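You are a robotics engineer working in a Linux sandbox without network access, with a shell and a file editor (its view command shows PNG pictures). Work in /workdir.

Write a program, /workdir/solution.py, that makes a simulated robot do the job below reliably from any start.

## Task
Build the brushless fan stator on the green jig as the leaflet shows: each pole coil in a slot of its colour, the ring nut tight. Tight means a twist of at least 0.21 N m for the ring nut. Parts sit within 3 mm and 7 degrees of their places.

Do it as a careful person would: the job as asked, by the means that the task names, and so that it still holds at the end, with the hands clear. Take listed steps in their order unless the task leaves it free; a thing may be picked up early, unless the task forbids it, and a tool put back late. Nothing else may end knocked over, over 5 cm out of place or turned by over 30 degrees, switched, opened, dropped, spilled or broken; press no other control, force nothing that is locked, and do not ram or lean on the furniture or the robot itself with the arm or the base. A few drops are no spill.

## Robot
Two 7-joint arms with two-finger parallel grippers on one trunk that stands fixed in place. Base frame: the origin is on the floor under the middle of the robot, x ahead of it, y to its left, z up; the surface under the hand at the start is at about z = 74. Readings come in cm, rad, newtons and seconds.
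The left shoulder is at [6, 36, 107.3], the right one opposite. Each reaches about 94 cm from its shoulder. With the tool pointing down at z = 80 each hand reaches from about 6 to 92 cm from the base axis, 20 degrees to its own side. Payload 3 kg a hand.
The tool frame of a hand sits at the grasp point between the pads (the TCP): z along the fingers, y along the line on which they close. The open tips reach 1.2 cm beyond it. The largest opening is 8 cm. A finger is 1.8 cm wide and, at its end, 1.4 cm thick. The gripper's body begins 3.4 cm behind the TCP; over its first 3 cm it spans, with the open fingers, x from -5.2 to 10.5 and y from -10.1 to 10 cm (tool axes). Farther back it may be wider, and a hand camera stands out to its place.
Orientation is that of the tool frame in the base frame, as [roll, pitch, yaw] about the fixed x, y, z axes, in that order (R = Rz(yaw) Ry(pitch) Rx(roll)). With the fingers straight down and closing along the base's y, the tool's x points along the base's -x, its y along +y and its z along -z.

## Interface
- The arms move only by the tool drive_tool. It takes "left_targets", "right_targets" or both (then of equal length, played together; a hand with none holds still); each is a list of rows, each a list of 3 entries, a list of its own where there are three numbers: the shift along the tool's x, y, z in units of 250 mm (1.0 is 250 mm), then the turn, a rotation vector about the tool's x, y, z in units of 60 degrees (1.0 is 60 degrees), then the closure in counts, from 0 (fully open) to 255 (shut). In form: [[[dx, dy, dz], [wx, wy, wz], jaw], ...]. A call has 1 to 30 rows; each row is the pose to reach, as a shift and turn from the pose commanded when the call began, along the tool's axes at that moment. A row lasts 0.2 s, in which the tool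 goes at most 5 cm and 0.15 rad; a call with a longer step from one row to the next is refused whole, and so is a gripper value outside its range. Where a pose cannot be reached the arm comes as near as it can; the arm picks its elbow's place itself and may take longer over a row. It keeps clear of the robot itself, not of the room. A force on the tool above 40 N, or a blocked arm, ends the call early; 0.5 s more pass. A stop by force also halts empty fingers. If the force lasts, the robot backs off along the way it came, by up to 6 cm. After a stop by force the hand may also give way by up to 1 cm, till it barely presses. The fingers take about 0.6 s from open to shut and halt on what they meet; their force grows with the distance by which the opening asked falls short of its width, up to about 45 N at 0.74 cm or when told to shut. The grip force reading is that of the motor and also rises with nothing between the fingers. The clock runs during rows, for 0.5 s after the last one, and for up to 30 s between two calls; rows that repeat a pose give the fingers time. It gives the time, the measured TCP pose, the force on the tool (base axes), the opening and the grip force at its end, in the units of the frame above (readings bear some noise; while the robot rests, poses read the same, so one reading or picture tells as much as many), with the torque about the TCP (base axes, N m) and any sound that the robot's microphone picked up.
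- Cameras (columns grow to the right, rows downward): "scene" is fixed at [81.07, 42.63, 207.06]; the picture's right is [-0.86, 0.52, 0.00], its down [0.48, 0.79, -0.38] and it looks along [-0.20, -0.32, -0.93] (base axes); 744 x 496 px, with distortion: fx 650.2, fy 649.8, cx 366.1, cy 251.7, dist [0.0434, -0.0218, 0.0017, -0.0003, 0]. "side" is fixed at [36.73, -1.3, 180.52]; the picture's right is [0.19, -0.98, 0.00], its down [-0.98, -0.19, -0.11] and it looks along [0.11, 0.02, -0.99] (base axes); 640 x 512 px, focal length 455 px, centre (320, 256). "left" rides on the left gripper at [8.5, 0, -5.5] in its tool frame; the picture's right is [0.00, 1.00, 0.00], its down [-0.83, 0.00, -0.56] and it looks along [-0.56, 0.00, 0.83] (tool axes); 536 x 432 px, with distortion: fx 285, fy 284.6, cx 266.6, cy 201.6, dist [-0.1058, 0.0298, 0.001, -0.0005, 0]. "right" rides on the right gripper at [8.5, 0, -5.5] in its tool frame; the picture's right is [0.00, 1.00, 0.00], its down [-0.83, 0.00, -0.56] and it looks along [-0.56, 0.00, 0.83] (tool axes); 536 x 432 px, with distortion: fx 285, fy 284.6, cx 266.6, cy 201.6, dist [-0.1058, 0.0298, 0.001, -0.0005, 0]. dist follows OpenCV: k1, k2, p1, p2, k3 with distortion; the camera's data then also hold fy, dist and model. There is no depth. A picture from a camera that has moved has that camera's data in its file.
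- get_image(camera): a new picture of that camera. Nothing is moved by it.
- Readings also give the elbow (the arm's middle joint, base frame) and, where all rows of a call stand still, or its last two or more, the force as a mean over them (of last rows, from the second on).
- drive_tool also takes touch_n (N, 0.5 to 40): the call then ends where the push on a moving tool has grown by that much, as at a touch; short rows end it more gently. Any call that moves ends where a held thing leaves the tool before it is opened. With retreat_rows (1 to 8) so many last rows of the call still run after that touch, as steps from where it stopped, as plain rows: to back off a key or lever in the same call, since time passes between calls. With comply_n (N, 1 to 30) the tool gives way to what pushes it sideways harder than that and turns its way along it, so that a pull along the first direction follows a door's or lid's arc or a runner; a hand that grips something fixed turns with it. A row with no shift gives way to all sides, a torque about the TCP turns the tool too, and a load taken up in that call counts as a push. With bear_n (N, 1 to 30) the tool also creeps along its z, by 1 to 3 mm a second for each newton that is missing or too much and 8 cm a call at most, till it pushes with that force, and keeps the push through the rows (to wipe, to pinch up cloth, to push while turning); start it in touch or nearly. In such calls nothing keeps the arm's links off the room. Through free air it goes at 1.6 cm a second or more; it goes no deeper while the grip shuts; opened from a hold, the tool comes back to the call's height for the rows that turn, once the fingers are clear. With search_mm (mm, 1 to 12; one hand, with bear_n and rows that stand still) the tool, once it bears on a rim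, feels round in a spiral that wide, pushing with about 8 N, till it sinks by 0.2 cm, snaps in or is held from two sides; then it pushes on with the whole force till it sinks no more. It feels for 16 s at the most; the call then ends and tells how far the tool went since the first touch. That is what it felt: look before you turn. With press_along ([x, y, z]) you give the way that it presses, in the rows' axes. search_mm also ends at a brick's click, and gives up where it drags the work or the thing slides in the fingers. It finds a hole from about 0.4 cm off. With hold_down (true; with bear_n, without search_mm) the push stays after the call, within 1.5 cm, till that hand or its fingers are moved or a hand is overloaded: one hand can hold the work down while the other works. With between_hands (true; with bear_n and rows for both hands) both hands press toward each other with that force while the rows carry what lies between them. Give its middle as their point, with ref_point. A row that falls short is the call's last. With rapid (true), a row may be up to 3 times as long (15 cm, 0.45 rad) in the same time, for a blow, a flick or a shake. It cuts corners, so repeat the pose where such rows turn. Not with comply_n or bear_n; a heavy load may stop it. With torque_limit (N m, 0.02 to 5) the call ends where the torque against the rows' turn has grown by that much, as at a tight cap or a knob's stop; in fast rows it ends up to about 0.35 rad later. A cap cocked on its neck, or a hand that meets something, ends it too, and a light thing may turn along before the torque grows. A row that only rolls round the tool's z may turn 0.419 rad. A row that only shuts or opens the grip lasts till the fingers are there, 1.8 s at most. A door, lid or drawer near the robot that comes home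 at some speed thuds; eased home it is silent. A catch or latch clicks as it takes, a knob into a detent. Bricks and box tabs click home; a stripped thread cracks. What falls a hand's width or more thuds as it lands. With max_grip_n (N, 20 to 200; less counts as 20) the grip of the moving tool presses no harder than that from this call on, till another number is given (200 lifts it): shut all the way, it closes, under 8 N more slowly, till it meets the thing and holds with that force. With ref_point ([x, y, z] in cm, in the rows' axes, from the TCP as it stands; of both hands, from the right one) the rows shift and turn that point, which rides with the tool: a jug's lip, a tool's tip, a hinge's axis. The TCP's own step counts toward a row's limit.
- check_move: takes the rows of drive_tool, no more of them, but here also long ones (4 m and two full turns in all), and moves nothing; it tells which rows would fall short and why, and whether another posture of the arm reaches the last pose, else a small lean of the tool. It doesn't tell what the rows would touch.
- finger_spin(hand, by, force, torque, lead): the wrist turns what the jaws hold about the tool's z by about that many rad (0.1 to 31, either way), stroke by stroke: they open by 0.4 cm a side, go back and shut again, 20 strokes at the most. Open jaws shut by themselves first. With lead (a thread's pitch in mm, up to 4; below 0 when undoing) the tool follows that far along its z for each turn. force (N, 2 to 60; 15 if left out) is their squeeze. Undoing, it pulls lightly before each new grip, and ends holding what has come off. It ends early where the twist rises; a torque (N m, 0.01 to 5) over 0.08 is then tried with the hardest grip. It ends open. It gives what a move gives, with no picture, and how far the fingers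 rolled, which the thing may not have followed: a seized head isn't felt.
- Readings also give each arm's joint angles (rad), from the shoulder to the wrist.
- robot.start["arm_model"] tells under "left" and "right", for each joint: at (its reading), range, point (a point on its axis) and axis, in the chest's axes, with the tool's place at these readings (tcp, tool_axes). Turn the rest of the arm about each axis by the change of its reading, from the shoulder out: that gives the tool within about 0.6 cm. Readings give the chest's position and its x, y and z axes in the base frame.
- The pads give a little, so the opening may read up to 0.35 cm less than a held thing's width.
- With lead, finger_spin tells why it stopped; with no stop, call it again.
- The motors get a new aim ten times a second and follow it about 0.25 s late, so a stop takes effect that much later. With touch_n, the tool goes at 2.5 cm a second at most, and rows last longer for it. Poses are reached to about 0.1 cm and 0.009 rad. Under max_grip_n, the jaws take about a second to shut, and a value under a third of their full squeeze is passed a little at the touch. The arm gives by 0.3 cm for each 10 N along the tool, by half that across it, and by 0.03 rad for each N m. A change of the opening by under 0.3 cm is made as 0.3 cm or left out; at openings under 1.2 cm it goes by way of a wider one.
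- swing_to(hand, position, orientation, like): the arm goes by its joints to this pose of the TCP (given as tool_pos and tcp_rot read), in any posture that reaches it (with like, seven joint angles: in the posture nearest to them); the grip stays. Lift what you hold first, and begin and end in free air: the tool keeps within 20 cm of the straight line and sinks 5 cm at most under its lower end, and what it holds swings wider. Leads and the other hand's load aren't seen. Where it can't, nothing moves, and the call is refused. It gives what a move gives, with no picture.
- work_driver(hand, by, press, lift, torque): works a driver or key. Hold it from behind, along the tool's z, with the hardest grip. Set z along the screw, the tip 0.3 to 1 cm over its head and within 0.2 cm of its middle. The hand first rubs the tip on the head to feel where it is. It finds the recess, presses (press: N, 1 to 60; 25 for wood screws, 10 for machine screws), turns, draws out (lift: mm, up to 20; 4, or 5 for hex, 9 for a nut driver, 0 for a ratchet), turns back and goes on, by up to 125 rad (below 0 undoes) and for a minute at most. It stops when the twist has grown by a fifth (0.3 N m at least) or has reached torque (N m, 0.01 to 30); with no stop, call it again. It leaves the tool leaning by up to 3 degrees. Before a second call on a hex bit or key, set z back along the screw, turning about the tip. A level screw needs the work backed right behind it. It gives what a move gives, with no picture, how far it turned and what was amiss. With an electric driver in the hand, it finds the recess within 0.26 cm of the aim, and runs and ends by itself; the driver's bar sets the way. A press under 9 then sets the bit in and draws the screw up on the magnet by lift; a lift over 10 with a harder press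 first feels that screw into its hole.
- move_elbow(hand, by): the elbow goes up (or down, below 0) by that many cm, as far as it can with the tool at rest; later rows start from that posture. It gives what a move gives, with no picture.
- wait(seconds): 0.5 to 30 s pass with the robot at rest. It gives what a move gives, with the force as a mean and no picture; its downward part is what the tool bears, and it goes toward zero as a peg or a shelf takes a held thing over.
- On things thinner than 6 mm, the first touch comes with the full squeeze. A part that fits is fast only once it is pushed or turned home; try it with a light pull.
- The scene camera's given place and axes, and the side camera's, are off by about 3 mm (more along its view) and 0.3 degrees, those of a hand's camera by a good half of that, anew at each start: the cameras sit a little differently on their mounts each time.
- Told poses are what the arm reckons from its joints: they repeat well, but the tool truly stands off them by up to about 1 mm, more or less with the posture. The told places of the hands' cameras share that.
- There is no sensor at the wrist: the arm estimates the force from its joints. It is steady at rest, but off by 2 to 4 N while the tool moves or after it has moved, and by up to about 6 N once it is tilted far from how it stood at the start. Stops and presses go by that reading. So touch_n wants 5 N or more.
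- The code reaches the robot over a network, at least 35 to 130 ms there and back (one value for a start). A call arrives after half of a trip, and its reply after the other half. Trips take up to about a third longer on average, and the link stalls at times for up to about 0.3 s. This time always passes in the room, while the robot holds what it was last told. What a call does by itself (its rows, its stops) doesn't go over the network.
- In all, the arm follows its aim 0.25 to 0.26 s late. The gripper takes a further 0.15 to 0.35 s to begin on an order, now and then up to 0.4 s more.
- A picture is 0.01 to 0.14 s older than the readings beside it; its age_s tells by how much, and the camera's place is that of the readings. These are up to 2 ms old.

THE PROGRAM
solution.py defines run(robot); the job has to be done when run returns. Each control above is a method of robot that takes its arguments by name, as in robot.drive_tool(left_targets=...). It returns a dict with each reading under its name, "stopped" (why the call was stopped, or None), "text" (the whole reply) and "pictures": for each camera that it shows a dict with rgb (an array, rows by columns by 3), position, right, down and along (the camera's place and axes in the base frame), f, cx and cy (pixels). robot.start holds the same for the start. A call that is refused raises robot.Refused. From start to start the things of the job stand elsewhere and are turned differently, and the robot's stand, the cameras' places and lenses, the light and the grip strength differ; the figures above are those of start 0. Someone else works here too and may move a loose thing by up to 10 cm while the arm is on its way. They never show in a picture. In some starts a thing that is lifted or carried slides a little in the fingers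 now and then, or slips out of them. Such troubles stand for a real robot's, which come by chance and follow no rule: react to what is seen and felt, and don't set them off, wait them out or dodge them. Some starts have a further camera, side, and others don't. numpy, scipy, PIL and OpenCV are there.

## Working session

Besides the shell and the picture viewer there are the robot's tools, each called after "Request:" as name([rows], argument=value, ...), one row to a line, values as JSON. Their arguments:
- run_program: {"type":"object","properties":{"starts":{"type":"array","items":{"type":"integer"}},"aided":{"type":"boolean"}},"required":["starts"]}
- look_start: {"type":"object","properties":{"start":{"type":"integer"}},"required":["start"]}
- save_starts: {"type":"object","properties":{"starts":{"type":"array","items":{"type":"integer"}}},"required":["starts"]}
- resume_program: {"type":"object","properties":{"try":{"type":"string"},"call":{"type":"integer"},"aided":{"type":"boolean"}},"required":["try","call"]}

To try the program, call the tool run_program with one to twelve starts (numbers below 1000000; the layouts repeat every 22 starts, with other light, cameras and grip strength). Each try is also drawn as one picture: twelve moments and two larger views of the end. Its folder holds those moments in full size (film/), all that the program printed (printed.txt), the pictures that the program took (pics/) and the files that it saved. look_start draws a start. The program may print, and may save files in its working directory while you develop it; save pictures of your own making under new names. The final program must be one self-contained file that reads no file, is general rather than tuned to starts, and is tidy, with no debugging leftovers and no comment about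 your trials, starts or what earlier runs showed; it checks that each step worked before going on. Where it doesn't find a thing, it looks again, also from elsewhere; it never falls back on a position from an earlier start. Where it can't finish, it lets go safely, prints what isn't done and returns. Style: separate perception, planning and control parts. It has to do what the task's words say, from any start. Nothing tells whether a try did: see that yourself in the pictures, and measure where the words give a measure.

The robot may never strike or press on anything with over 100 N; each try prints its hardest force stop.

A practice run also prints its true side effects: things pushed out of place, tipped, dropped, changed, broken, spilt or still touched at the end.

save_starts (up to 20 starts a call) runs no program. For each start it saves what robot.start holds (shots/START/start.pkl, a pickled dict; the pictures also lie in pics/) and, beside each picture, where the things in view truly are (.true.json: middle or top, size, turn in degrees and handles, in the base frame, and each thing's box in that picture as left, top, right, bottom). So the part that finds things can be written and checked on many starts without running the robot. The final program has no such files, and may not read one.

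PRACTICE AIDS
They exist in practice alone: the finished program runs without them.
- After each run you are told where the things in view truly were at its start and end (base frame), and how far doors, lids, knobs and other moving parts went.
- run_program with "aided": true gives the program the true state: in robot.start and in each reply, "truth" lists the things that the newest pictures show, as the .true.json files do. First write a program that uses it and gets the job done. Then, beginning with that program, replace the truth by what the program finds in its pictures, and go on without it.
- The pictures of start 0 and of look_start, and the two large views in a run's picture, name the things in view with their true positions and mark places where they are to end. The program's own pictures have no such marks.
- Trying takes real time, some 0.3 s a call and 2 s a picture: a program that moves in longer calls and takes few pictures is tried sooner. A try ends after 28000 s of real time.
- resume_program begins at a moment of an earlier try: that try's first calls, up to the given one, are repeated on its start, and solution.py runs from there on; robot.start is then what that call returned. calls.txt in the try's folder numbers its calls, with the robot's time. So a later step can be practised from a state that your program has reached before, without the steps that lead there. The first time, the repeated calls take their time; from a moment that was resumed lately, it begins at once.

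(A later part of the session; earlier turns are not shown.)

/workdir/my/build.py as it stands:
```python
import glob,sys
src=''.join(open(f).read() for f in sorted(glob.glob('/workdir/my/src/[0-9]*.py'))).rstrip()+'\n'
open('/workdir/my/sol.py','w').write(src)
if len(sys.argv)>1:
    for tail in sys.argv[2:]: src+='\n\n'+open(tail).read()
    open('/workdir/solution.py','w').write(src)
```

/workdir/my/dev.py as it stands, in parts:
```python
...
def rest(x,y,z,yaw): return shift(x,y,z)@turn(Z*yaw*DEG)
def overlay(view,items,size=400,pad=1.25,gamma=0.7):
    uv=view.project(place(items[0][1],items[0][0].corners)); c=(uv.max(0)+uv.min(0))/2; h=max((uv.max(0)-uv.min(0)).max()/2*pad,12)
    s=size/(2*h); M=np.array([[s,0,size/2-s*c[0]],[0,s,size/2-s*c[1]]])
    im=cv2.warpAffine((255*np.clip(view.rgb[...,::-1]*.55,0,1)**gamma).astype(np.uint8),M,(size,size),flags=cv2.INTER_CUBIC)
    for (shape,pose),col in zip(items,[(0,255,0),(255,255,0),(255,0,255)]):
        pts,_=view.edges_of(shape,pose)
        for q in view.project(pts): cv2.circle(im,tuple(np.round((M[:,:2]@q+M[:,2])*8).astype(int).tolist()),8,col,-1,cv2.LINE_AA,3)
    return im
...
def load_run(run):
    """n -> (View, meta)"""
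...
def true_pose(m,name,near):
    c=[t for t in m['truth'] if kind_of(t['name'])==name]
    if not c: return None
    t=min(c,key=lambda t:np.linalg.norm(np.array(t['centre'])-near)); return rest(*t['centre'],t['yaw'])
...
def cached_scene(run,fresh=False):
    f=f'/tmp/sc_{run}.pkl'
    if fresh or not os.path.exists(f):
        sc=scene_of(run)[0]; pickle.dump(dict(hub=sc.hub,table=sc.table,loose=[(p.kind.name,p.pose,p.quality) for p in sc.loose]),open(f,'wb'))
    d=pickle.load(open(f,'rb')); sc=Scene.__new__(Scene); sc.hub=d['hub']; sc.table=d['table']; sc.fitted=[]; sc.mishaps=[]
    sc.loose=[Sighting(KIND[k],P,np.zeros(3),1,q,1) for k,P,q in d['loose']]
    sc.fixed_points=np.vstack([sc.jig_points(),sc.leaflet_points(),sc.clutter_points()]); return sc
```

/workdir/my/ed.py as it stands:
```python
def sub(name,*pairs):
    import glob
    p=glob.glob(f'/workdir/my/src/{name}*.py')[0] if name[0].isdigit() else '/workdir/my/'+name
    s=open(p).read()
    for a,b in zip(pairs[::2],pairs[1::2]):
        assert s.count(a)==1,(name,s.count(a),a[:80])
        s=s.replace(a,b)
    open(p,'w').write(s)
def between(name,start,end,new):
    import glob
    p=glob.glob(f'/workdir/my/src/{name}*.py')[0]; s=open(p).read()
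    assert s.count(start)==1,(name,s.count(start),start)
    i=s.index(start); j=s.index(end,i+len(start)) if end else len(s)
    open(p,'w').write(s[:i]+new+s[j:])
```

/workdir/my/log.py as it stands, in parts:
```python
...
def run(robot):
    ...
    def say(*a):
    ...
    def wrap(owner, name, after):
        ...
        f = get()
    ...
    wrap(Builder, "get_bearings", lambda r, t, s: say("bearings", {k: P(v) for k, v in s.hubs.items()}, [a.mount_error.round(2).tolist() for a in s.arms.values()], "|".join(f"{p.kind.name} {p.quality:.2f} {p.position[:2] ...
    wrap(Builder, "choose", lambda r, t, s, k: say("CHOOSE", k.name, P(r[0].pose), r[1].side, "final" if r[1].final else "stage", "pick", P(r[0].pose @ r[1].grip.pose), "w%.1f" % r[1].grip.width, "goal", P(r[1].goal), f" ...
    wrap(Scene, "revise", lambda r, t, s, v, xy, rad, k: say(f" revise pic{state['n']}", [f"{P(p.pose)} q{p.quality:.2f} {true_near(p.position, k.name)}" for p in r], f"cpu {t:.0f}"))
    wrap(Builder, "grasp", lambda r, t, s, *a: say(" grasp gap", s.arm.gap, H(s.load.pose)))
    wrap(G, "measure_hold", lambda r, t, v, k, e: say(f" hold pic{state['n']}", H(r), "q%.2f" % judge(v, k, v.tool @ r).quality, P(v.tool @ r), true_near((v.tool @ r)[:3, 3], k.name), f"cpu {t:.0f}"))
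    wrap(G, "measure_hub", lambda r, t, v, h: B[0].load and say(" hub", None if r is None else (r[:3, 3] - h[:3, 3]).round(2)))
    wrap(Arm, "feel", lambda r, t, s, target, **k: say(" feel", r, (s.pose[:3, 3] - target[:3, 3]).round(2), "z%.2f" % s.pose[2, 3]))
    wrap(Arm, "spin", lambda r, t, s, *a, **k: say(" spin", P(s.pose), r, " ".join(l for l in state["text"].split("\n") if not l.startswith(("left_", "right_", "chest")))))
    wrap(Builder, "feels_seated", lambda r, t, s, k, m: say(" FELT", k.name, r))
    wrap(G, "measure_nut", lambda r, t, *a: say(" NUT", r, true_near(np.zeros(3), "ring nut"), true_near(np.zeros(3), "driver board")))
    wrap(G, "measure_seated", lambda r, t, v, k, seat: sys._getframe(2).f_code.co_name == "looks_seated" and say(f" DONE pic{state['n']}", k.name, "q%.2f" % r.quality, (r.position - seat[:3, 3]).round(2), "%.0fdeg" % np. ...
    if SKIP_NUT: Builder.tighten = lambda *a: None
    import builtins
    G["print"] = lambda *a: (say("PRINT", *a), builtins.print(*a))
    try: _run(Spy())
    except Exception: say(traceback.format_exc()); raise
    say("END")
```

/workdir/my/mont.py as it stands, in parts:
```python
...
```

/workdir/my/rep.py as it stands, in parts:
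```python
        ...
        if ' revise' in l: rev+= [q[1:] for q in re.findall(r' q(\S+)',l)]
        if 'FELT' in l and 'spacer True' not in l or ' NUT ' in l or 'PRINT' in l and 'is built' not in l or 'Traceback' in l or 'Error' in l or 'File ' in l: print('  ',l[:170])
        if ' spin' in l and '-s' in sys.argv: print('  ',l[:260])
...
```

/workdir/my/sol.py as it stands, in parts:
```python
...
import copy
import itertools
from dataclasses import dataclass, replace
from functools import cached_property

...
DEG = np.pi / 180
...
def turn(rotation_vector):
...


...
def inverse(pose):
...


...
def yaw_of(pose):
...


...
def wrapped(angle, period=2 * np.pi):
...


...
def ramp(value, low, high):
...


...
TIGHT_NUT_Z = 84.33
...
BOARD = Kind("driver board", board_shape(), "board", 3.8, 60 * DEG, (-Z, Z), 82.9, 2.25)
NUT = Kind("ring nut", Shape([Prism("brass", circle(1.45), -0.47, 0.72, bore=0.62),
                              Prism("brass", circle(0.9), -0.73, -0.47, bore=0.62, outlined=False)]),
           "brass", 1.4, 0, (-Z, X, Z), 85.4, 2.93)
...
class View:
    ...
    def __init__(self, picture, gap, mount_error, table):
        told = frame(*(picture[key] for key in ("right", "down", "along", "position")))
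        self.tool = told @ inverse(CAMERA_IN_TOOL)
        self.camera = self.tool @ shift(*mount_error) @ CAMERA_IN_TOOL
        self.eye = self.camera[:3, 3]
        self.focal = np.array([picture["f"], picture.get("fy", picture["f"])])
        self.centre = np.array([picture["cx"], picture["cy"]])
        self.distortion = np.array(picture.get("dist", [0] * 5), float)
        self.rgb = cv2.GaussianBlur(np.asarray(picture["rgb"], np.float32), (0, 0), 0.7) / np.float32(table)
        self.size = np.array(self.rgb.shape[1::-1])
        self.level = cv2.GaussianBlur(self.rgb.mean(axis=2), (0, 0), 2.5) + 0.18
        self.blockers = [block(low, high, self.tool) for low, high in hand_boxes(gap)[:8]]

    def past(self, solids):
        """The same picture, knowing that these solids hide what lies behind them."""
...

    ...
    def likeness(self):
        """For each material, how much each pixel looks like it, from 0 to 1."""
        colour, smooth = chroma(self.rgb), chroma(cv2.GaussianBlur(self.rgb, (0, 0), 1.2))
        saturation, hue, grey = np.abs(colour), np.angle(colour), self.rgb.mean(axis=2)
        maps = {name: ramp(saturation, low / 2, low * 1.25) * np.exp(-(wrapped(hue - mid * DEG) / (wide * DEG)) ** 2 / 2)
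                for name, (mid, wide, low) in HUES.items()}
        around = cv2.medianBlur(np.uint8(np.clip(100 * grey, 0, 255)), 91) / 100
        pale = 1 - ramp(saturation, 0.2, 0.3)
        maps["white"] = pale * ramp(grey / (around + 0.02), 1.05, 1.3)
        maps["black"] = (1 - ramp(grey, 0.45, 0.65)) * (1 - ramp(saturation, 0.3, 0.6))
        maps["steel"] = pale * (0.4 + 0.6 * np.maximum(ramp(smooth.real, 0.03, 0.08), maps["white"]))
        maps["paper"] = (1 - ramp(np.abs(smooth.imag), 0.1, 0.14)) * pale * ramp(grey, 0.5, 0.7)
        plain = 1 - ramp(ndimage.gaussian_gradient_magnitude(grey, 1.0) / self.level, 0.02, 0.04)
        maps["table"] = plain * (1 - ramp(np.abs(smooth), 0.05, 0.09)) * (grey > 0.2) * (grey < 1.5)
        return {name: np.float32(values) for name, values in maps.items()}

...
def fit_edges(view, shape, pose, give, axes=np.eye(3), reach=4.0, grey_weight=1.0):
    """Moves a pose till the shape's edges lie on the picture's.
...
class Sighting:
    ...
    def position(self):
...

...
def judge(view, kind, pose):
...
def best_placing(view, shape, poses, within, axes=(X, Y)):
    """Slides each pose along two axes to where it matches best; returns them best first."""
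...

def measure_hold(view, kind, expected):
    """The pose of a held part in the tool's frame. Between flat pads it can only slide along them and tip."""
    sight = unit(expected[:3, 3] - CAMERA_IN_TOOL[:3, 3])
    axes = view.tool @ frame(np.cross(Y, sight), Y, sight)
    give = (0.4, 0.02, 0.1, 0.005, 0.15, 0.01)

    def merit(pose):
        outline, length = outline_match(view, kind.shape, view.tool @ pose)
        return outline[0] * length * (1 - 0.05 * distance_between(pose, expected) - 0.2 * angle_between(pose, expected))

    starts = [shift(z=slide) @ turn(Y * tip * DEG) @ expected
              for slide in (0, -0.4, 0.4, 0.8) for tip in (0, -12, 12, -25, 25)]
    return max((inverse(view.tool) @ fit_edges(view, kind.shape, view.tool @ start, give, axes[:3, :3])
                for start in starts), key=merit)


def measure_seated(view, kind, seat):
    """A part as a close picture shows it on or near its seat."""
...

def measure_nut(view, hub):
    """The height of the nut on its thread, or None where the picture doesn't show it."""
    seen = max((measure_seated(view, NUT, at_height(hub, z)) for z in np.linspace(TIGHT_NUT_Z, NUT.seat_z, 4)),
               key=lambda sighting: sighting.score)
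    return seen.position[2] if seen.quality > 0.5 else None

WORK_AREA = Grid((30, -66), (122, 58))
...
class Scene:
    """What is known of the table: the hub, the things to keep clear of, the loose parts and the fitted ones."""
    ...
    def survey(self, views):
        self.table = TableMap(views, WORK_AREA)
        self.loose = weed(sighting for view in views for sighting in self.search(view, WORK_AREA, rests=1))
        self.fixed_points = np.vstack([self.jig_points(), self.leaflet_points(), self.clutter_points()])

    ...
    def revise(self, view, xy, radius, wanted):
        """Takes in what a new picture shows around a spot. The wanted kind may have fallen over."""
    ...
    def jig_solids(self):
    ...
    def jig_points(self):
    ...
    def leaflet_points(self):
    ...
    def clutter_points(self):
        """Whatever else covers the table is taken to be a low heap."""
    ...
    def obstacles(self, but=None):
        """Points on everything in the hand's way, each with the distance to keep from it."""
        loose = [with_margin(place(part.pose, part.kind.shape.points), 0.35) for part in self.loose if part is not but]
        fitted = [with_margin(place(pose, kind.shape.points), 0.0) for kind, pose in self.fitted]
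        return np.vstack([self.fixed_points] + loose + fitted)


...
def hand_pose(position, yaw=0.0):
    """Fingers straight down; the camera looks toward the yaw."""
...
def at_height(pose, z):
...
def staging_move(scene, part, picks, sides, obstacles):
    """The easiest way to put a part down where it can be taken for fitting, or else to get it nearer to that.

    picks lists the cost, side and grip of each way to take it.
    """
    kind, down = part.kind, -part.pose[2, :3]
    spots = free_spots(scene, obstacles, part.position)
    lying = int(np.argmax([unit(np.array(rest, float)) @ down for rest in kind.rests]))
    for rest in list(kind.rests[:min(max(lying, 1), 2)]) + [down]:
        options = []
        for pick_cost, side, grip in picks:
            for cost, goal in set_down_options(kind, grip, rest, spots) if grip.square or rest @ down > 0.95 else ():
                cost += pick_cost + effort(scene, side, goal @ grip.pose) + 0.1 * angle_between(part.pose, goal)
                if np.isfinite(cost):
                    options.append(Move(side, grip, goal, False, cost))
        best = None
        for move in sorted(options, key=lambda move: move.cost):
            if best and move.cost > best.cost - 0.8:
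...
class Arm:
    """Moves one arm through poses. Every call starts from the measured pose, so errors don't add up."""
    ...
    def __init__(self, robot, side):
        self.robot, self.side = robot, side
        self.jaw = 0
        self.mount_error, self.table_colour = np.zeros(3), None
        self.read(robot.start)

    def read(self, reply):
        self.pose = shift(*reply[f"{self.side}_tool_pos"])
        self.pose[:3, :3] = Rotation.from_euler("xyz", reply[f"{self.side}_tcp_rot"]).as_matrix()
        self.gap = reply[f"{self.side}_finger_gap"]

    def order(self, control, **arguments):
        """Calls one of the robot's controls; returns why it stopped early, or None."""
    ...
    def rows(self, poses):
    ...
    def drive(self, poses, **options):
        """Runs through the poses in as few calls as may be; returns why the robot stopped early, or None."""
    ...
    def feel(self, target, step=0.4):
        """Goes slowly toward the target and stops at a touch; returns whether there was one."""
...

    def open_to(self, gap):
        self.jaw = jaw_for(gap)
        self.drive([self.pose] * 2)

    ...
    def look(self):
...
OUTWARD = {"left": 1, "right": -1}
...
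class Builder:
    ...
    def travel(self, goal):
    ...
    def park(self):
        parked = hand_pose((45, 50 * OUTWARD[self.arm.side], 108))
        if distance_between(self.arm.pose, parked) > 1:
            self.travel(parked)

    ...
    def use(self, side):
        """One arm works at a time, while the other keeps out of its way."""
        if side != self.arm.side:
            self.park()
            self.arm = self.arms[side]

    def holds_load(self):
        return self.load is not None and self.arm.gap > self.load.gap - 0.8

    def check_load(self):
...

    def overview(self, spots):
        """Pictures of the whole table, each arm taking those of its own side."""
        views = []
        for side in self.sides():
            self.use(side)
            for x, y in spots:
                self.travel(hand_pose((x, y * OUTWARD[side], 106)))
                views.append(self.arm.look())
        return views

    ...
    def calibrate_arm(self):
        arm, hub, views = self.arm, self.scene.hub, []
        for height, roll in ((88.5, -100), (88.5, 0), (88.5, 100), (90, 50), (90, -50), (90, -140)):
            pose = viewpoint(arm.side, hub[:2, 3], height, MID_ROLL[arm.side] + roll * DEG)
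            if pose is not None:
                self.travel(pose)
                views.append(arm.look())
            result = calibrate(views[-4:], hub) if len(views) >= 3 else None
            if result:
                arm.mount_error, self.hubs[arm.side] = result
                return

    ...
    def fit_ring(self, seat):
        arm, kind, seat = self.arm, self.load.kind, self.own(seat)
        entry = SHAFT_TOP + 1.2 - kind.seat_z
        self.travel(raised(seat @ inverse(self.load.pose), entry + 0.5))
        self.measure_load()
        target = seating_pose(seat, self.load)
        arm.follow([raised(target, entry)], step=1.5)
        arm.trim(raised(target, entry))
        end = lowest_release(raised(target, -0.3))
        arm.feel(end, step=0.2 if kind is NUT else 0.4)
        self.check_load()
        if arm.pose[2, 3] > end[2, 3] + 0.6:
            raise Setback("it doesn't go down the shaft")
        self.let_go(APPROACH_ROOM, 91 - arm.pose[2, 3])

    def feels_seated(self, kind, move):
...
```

Request:
run_program(starts=[5], aided=true)

```text
start 5: the program ran to its end; ended at 130 s after 57 calls; force stops 0; side effects: none; picture: runs/015_start5/film.png
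truly, at the start (base frame, cm): red pole coil middle [68.4, -12.5, 75.5], turned -77.0 degrees; yellow pole coil middle [70.8, 21.2, 75.5], turned -19.0 degrees; blue pole coil middle [54.9, 15.3, 75.5], turned 140.0 degrees; red pole coil middle [85.5, 0.7, 75.5], turned -159.0 degrees; yellow pole coil middle [84.6, 24.1, 75.5], turned 33.0 degrees; blue pole coil middle [60.7, 6.2, 75.5], turned 141.0 degrees; clamp disc middle [52.7, -22.5, 74.7], turned -131.0 degrees; nylon spacer middle [71.8, 8.1, 74.6], turned -110.0 degrees; driver board middle [80.4, -23.7, 74.7], turned 80.0 degrees; ring nut middle [70.3, -28.4, 74.7], turned -175.0 degrees; spares box lid flap middle [54.7, 31.9, 74.1], turned to 0.0 degrees (shut 90.0, open 0.0); stator hub middle [75.7, -2.0, 80.0], turned -90.0 degrees
truly, at the end (base frame, cm): red pole coil middle [68.4, -12.5, 75.5], turned -77.0 degrees; yellow pole coil middle [70.8, 21.2, 75.5], turned -19.0 degrees; blue pole coil middle [54.9, 15.3, 75.5], turned 140.0 degrees; red pole coil middle [85.5, 0.7, 75.5], turned -159.0 degrees; yellow pole coil middle [84.6, 24.1, 75.5], turned 33.0 degrees; blue pole coil middle [60.7, 6.2, 75.5], turned 141.0 degrees; clamp disc middle [52.7, -22.5, 74.7], turned -131.0 degrees; nylon spacer middle [71.8, 8.1, 74.6], turned -110.0 degrees; driver board middle [80.4, -23.7, 74.7], turned 80.0 degrees; ring nut middle [70.3, -28.4, 74.7], turned -175.0 degrees; stator hub middle [75.7, -2.0, 80.0], turned -90.0 degrees; spares box lid flap middle [54.7, 31.9, 74.1], turned to 0.0 degrees (shut 90.0, open 0.0); leaflet middle [104.5, -2.3, 87.3], turned -89.0 degrees; spares box left lid wing middle [65.3, 41.2, 74.1], turned to 0.0 degrees (shut 90.0, open 0.0); spares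 box lid middle [54.7, 41.5, 74.1], turned to 0.0 degrees (shut 90.0, open 0.0); top cover middle [71.9, -47.5, 76.0], turned -90.0 degrees
truly, parts that move: spares box lid flap turns from 90 (shut) to 0 (open) degrees: 0 at the start, 0 to 0 on the way, 0 at the end; spares box left lid wing turns from 90 (shut) to 0 (open) degrees: 0 at the start, 0 to 0 on the way, 0 at the end; spares box lid turns from 90 (shut) to 0 (open) degrees: 0 at the start, 0 to 0 on the way, 0 at the end; spares box left back ear turns from 90 (shut) to 0 (open) degrees: 0 at the start, 0 to 0 on the way, 0 at the end; spares box right lid wing turns from 90 (shut) to 0 (open) degrees: 0 at the start, 0 to 0 on the way, 0 at the end; spares box right back ear turns from 90 (shut) to 0 (open) degrees: 0 at the start, 0 to 0 on the way, 0 at the end; spares box back wall turns from 90 (shut) to 0 (open) degrees: -0 at the start, -0 to -0 on the way, -0 at the end; spares box right side turns from 90 (shut) to 0 (open) degrees: 0 at the start, 0 to 0 on the way, 0 at the end
0 11.7 [85.  0. 89.] [0.2, 1.2, 0.5, 0.9, -0.4, 0.7, -2.7] [ 37.  27. 113.]
1 16.9 [ 62. -10.  86.] [0.8, 0.8, -0.1, 1.5, -0.6, 0.8, -0.9] [ 25.  16. 125.]
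2 20.3 [ 62. -10.  88.] [0.4, 0.8, 0.3, 1.5, -0.0, 0.9, -1.5] [ 30.  22. 124.]
3 23.9 [76. -6. 89.] [0.4, 1.1, 0.2, 0.8, 0.0, 1.1, -1.1] [ 34.  21. 114.]
4 28.5 [71. 21. 86.] [0.4, 0.6, -0.2, 1.8, 0.1, 0.8, -0.2] [ 30.  28. 128.]
5 36.7 [72.  0. 89.] [0.2, 0.9, 0.4, 1.2, -0.4, 1.1, -3.0] [ 34.  27. 121.]
6 46.2 [85. 24. 86.] [0.3, 1.1, -0.3, 0.9, 0.2, 1.1, 0.6] [ 37.  28. 115.]
7 49.6 [68. 18. 86.] [0.6, 0.6, -0.3, 1.8, 0.3, 0.8, 0.6] [ 28.  25. 129.]
park 54.2 [ 45.  50. 108.] [0.3, -0.5, -0.6, 2.5, -0.3, 1.1, -0.1] [ -2.  43. 138.]
unpark 59.6 [72.  8. 86.] [0.6, 0.8, -0.2, 1.5, 0.2, 0.9, -1.3] [ 30.  22. 124.]
up 61.5 [72.  8. 86.] [0.6, 0.8, -0.2, 1.5, 0.2, 0.9, -1.3] [ 30.  22. 124.]
park 66.7 [ 45.  50. 108.] [0.3, -0.5, -0.6, 2.5, -0.3, 1.1, -0.1] [ -1.  43. 138.]
swing 68.8 [ 45.  50. 108.] [0.2, -0.5, -0.5, 2.5, -0.2, 1.1, -0.2] [ -1.  41. 139.]
['t: 67.7']
0 77.6 [85.  1. 89.] [0.4, 1.1, -0.0, 0.9, 0.2, 0.6, -3.0] [ 35.  23. 114.]
1 82.6 [ 62. -10.  86.] [1.3, 0.9, -0.7, 1.6, 0.1, 0.7, -1.3] [ 18.  10. 122.]
 up 85.1 [ 62. -10.  86.] [0.9, 0.8, -0.2, 1.6, -0.4, 0.8, -1.0] [ 24.  15. 124.]
2 88.7 [ 62. -10.  88.] [0.5, 0.8, 0.2, 1.5, 0.1, 0.9, -1.5] [ 29.  21. 125.]
3 92.1 [76. -6. 89.] [0.5, 1.1, 0.1, 0.8, 0.1, 1.1, -1.1] [ 34.  21. 114.]
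4 96.8 [71. 21. 86.] [0.5, 0.6, -0.3, 1.7, 0.2, 0.8, -0.2] [ 29.  26. 128.]
5 104.9 [72. -0. 89.] [0.3, 0.9, 0.3, 1.3, -0.3, 1.1, -3.0] [ 33.  26. 122.]
 up 106.8 [72. -0. 89.] [0.3, 0.9, 0.3, 1.3, -0.3, 1.1, -3.0] [ 33.  26. 122.]
6 116.4 [85. 24. 86.] [0.4, 1.1, -0.4, 0.9, 0.4, 1.1, 0.6] [ 37.  28. 115.]
7 119.8 [68. 18. 86.] [0.7, 0.6, -0.4, 1.8, 0.4, 0.8, 0.6] [ 27.  23. 129.]
park 124.4 [ 45.  50. 108.] [0.4, -0.6, -0.7, 2.5, -0.4, 1.1, -0.0] [ -2.  46. 138.]
unpark 129.6 [72.  8. 86.] [0.7, 0.8, -0.4, 1.5, 0.3, 0.9, -1.3] [ 30.  21. 124.]
```

```bash
cd /workdir/my; cat > tail_a.py <<'EOF'
def run(robot):
    arm = Arm(robot, "right"); arm.jaw = 255
    print(robot.start["t"], arm.pose[:3, 3], arm.gap)
    r = robot.drive_tool(right_targets=arm.rows([arm.pose] * 2), bear_n=8, search_mm=4); arm.read(r)
    print(r["t"], arm.pose[:3, 3], arm.gap, r["right_wrist_force"], r["right_tcp_rot"], [l for l in r["text"].split("\n") if not l.startswith(("left_", "right_", "chest"))])
EOF
python3 build.py run tail_a.py
```

```text
(no output)
```

Request:
resume_program(try="013_start17", call=157)

```text
start 17: the program ran to its end; ended at 327 s after 1 calls; force stops 0; side effects: pole clamp is still touched; picture: runs/016_start17/film.png
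truly, at the start (base frame, cm): red pole coil middle [53.2, 9.8, 75.5], turned -111.0 degrees; yellow pole coil middle [46.2, -5.7, 75.5], turned 95.0 degrees; blue pole coil middle [64.4, 1.2, 75.5], turned 63.0 degrees; red pole coil middle [54.7, -24.8, 75.5], turned 22.0 degrees; yellow pole coil middle [71.5, 11.0, 75.5], turned -5.0 degrees; blue pole coil middle [89.4, 6.3, 75.5], turned -97.0 degrees; clamp disc middle [57.8, -48.5, 74.7], turned 99.0 degrees; nylon spacer middle [65.6, -28.2, 74.6], turned -100.0 degrees; driver board middle [65.0, -37.8, 74.7], turned -164.0 degrees; ring nut middle [52.7, -12.3, 74.7], turned -115.0 degrees; spares box lid flap middle [44.7, 16.9, 74.1], turned to 0.0 degrees (shut 90.0, open 0.0); spares box left lid wing middle [55.2, 26.2, 74.1], turned to 0.0 degrees (shut 90.0, open 0.0); spares box lid middle [44.7, 26.5, 74.1], turned to 0.0 degrees (shut 90.0, open 0.0); stator hub middle [65.7, -17.0, 80.0], turned -90.0 degrees; spares box left back ear middle [56.2, 36.6, 74.1], turned to 0.0 degrees (shut 90.0, open 0.0); top cover middle [61.9, -62.5, 76.0], turned -90.0 degrees
truly, at the end (base frame, cm): red pole coil middle [65.7, -21.1, 78.9], turned -89.0 degrees; yellow pole coil middle [62.2, -15.0, 78.9], turned 149.0 degrees; blue pole coil middle [69.2, -15.0, 78.9], turned 30.0 degrees; red pole coil middle [65.6, -12.8, 78.9], turned 91.0 degrees; yellow pole coil middle [69.1, -19.1, 78.9], turned -33.0 degrees; blue pole coil middle [62.2, -19.1, 78.9], turned -150.0 degrees; clamp disc middle [65.6, -17.1, 80.9], turned 129.0 degrees; nylon spacer middle [65.6, -28.2, 74.6], turned -100.0 degrees; driver board middle [65.0, -37.8, 74.7], turned -164.0 degrees; ring nut middle [52.7, -12.3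, 74.7], turned -115.0 degrees; stator hub middle [65.7, -17.0, 80.0], turned -90.0 degrees; leaflet middle [93.2, -21.6, 87.3], turned -90.0 degrees; spares box middle [44.7, 47.2, 74.1], turned 180.0 degrees; spares box front wall middle [44.7, 57.7, 74.1], turned to -0.0 degrees (shut 90.0, open 0.0); spares box wall top middle [44.7, 60.5, 74.1], turned to -0.0 degrees (shut 90.0, open 0.0); spares box left side middle [56.3, 47.2, 74.1], turned to 0.0 degrees (shut 90.0, open 0.0)
truly, parts that move: spares box lid flap turns from 90 (shut) to 0 (open) degrees: 0 at the start, 0 to 0 on the way, 0 at the end; spares box left lid wing turns from 90 (shut) to 0 (open) degrees: 0 at the start, 0 to 0 on the way, 0 at the end; spares box lid turns from 90 (shut) to 0 (open) degrees: 0 at the start, 0 to 0 on the way, 0 at the end; spares box left back ear turns from 90 (shut) to 0 (open) degrees: 0 at the start, 0 to 0 on the way, 0 at the end; spares box right lid wing turns from 90 (shut) to 0 (open) degrees: 0 at the start, 0 to 0 on the way, 0 at the end; spares box back wall turns from 90 (shut) to 0 (open) degrees: -0 at the start, -0 to -0 on the way, -0 at the end; spares box right back ear turns from 90 (shut) to 0 (open) degrees: 0 at the start, 0 to 0 on the way, 0 at the end; spares box front wall turns from 90 (shut) to 0 (open) degrees: -0 at the start, -0 to -0 on the way, -0 at the end
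319.6 [ 65.82 -16.94  84.87] 2.41
326.6 [ 65.73 -16.96  81.81] 2.41 [2.5, 3.3, -1.0] [-3.135, 0.012, -2.105] ['t: 326.6', "right joints allow a turn about the tool's z of: [3.316, -3.491]", 'the right tool went since the first touch: [-0.16, -0.04, 0.04]', 'stopped in row 2 (right hand): it sank and bears again, or is held from two sides; the commanded pose is now the measured one']
```

```bash
cd /workdir/my; cat > t16.py <<'EOF'
from dev import *
ims=[]
for run,hub in (('013_start5',(75.7,-2)),('013_start9',(65.65,-12.02)),('013_start17',(65.75,-17))):
    V,M=load_run(run); N=max(M); sc=Scene.__new__(Scene); sc.hub=rest(*hub,79.6,90)
    for n in (N-1,N):
        v=V[n].past(sc.jig_solids()[2:]); S=[measure_seated(v,NUT,at_height(sc.hub,z)) for z in np.linspace(84.33,85.4,4)]
        print(run,n,[(s.position.round(2).tolist(),round(s.quality,2),round(s.score,1),round(s.shown,2)) for s in S])
        ims.append(overlay(v,[(NUT.shape,rest(*hub,85.4 if n<N else 84.33,0))],300,1.6))
cv2.imwrite('a.png',np.vstack([np.hstack(ims[0::2]),np.hstack(ims[1::2])]))
EOF
python3 t16.py | sed 's/np.float64//g'
```

```text
013_start5 57 [([75.7, -2.09, 84.32], (0.23), (1.6), (0.93)), ([75.8, -1.91, 85.18], (0.34), (2.8), (1.0)), ([75.77, -1.97, 85.27], (0.35), (2.9), (1.0)), ([75.72, -2.04, 85.37], (0.35), (2.9), (1.0))]
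013_start5 58 [([75.72, -2.03, 84.32], (0.6), (4.2), (0.93)), ([75.73, -2.11, 84.44], (0.59), (4.2), (0.95)), ([75.73, -2.18, 84.53], (0.61), (5.1), (1.0)), ([75.72, -1.92, 85.3], (0.18), (1.5), (1.0))]
013_start9 46 [([65.74, -12.01, 84.31], (0.23), (1.6), (0.94)), ([65.66, -12.17, 84.53], (0.22), (1.7), (0.98)), ([65.79, -11.93, 85.31], (0.47), (3.8), (1.0)), ([65.75, -11.99, 85.4], (0.47), (3.9), (1.0))]
013_start9 47 [([65.77, -11.97, 84.31], (0.56), (4.0), (0.96)), ([65.74, -12.04, 84.42], (0.56), (3.9), (0.96)), ([65.71, -12.1, 84.51], (0.55), (4.0), (0.98)), ([65.81, -11.87, 85.31], (0.13), (1.1), (1.0))]
013_start17 50 [([65.94, -17.09, 84.25], (0.33), (2.3), (0.96)), ([65.89, -17.04, 85.3], (0.7), (5.8), (1.0)), ([65.84, -17.04, 85.37], (0.7), (5.8), (1.0)), ([65.76, -17.03, 85.47], (0.7), (5.8), (1.0))]
013_start17 51 [([65.8, -17.07, 84.35], (0.66), (4.7), (0.96)), ([65.7, -17.07, 84.49], (0.66), (4.7), (0.98)), ([65.63, -17.07, 84.61], (0.69), (5.7), (1.0)), ([65.8, -17.05, 85.5], (0.24), (2.0), (1.0))]
```

View /workdir/my/a.png

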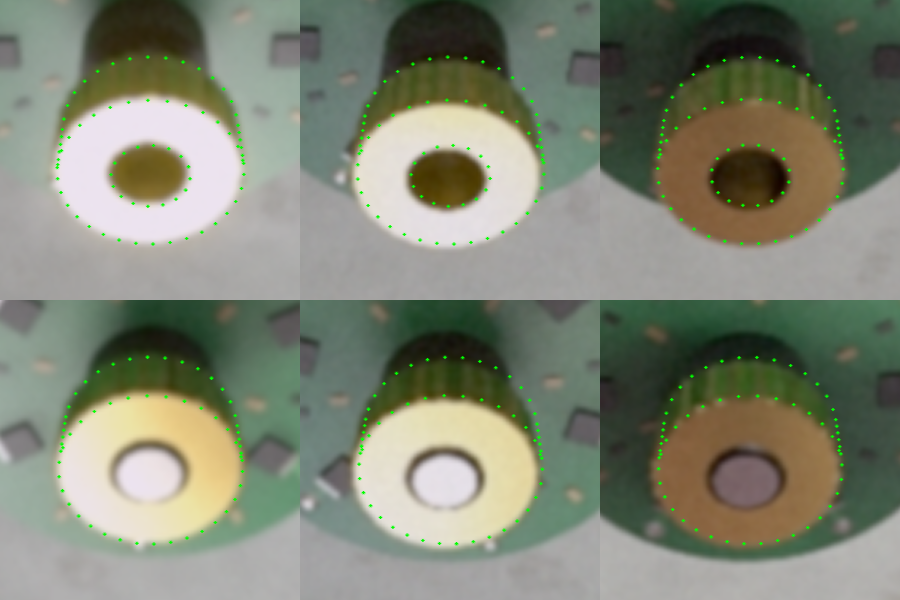

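```bash
cd /workdir/my; python3 - <<'EOF'
from ed import *
sub('30','''        self.size = np.array(self.rgb.shape[1::-1])
''','''        self.glare = ramp((self.rgb * np.float32(table))[..., :2].min(axis=2), 225, 245)
        self.size = np.array(self.rgb.shape[1::-1])
''','''        around = cv2.medianBlur''','''        maps["brass"] = np.maximum(maps["brass"], 0.65 * self.glare)
        around = cv2.medianBlur''')
between('35','def measure_nut(',None,'''def measure_nut(view, hub):
    """The height of the nut on its thread, or None where the picture doesn't show it."""
    poses = [at_height(hub, z) for z in np.arange(TIGHT_NUT_Z - 0.2, NUT.seat_z + 0.3, 0.1)]
    seen = judge(view, NUT, best_placing(view, NUT.shape, poses, 0.05)[0])
    return seen.position[2] if seen.quality > 0.45 else None
''')
sub('35','''    return max((inverse(view.tool) @ fit_edges(view, kind.shape, view.tool @ start, give, axes[:3, :3])
                for start in starts), key=merit)
''','''    pose = max((inverse(view.tool) @ fit_edges(view, kind.shape, view.tool @ start, give, axes[:3, :3])
                for start in starts), key=merit)
    return inverse(view.tool) @ measure_twist(view, kind, view.tool @ pose) if kind is BOARD else pose
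''','''def measure_hold(''','''def measure_twist(view, kind, pose):
    """The pose of a part that may have turned about its own axis, as a round one does in the shutting fingers."""
    starts = [pose @ turn(Z * twist * DEG) for twist in range(-20, 21, 4)]
    start = max(starts, key=lambda start: judge(view, kind, start).score)
    return fit_edges(view, kind.shape, start, (0.01, 0.01, 0.01, 0.002, 0.002, 0.2), start[:3, :3], reach=2)


def measure_hold(''')
sub('40','''        self.fixed_points = np.vstack([self.jig_points(), self.leaflet_points(), self.clutter_points()])''',
'''        self.surroundings = np.vstack([self.leaflet_points(), self.clutter_points()])''',
'''        return np.vstack([self.fixed_points] + loose + fitted)''','''        return np.vstack([self.surroundings, self.jig_points()] + loose + fitted)''')
sub('60','''    for rest in list(kind.rests[:min(max(lying, 1), 2)]) + [down]:
''','''    for rest in list(kind.rests[:min(lying, 2)]) + [down] if lying else kind.rests[:1]:
''')
sub('70','''        self.read(robot.start)
''','''        self.read(robot.start)
        self.easy_joints = self.joints
''','''        self.gap = reply[f"{self.side}_finger_gap"]
''','''        self.gap = reply[f"{self.side}_finger_gap"]
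        self.joints = list(reply[f"{self.side}_joint angles"])
''','''    def open_to(self''','''    def feel_round(self):
        """From a touch on a rim, circles under a light push till what is held sinks in."""
        self.drive([self.pose] * 2, bear_n=8, search_mm=4)

    def untwist(self):
        """Swings the joints back to a posture like that of the start; the hand ends where it is."""
        orientation = Rotation.from_matrix(self.pose[:3, :3]).as_euler("xyz").tolist()
        self.order(self.robot.swing_to, hand=self.side, position=self.pose[:3, 3].tolist(), orientation=orientation,
                   like=self.easy_joints)

    def open_to(self''')
sub('80','hand_pose((45, 50 * OUTWARD[self.arm.side], 108))','hand_pose((66, 52 * OUTWARD[self.arm.side], 106))',
'''            self.arm = self.arms[side]
''','''            self.arm = self.arms[side]
        if abs(self.arm.joints[0]) > 2.0:       # the shoulder has flipped over, which cuts the arm's reach
            self.park()
            self.arm.untwist()
''','''    def overview(self, spots):''','''    def look_from(self, pose):
        """A picture from a pose, or from as near to it as the arm gets."""
        with suppress(Setback):
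            self.travel(pose)
        return self.arm.look()

    def overview(self, spots):''','''            for x, y in spots:
                self.travel(hand_pose((x, y * OUTWARD[side], 106)))
                views.append(self.arm.look())
''','''            views += [self.look_from(hand_pose((x, y * OUTWARD[side], 106))) for x, y in spots]
''','''                self.travel(pose)
                views.append(arm.look())
''','''                views.append(self.look_from(pose))
''','''            self.travel(pose)
            self.scene.revise(self.arm.look(), xy,''','''            self.scene.revise(self.look_from(pose), xy,''',
'''        arm.feel(end, step=0.2 if kind is NUT else 0.4)
        self.check_load()
''','''        arm.feel(end, step=0.2 if kind is NUT else 0.4)
        for _ in range(2):
            if self.holds_load() and arm.pose[2, 3] > end[2, 3] + 0.5:
                arm.feel_round()
        self.check_load()
''')
sub('10','import itertools\n','import itertools\nfrom contextlib import suppress\n')
sub('dev.py','sc.fixed_points=np.vstack([sc.jig_points(),sc.leaflet_points(),sc.clutter_points()])','sc.surroundings=np.vstack([sc.leaflet_points(),sc.clutter_points()])')
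sub('t8.py','sc.fixed_points=np.vstack([sc.jig_points(),sc.leaflet_points(),sc.clutter_points()])','sc.surroundings=np.vstack([sc.leaflet_points(),sc.clutter_points()])')
sub('log.py','''    wrap(Builder, "feels_seated",''','''    wrap(Arm, "feel_round", lambda r, t, s: say(" ROUND", P(s.pose)))
    wrap(Arm, "untwist", lambda r, t, s: say(" PRINT untwist", s.joints))
    wrap(Builder, "feels_seated",''')
sub('rep.py',"or ' NUT ' in l","or ' NUT ' in l or ' ROUND' in l")
EOF
python3 build.py; cat > t16.py <<'EOF'
from dev import *
import re
for run in sorted(os.path.basename(os.path.dirname(f)) for f in glob.glob('/workdir/runs/*/pics.jsonl') if '/009' in f or '/01' in f):
    V,M=load_run(run); L=open(f'/workdir/runs/{run}/log.txt').read().split('\n'); o=[]
    hubs={s:rest(float(x),float(y),79.6,90) for l in L if 'bearings' in l for s,x,y in re.findall(r"'(left|right)': '\((\S+) (\S+)",l)}
    for l in L:
        n=re.findall(r'pic(\d+)',l); n=int(n[0]) if n else max(M)
        if 'DONE' in l and 'ring nut' in l or ' NUT ' in l:
            sc=Scene.__new__(Scene); sc.hub=hubs[M[n]['side']]; v=V[n].past(sc.jig_solids()[2:]); z=true_pose(M[n],'ring nut',np.zeros(3))[2,3]
            o.append(f"nut {z} {measure_nut(v,sc.hub) or 0:.2f} q{measure_seated(v,NUT,at_height(sc.hub,z)).quality:.2f}")
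        if ' hold pic' in l and M[n]['load'][0]=='driver board':
            P=np.array(M[n]['load'][1]); r=V[n].tool@measure_hold(V[n],BOARD,P); t=true_pose(M[n],'driver board',np.zeros(3))
            f=lambda A:wrapped(yaw_of(A)-yaw_of(t),60*DEG)/DEG
            o.append(f"board exp{f(V[n].tool@P):.0f} got{f(r):.0f}")
    print(run,' | '.join(o))
EOF
python3 t16.py
```

```text
009_start0 board exp-1 got-0 | nut 84.3 84.53 q0.76
010_start1 board exp-1 got-0 | nut 84.3 84.53 q0.79
010_start2 board exp0 got0 | nut 84.3 84.53 q0.78
010_start3 board exp-0 got0 | nut 84.3 84.53 q0.79
011_start11 board exp-0 got-0 | nut 85.4 85.33 q0.56
011_start17 
011_start4 board exp1 got1 | nut 85.4 85.33 q0.83
011_start5 
011_start6 board exp-1 got-0 | nut 85.4 85.33 q0.68
011_start7 board exp0 got-0 | nut 85.4 85.33 q0.82
013_start17 board exp0 got0 | nut 85.4 85.33 q0.70 | nut 84.3 84.53 q0.66
013_start5 board exp-0 got1 | nut 85.4 85.33 q0.65 | nut 84.3 84.53 q0.68
013_start8 
013_start9 board exp7 got0 | nut 85.4 85.43 q0.47 | nut 84.3 84.53 q0.57
```

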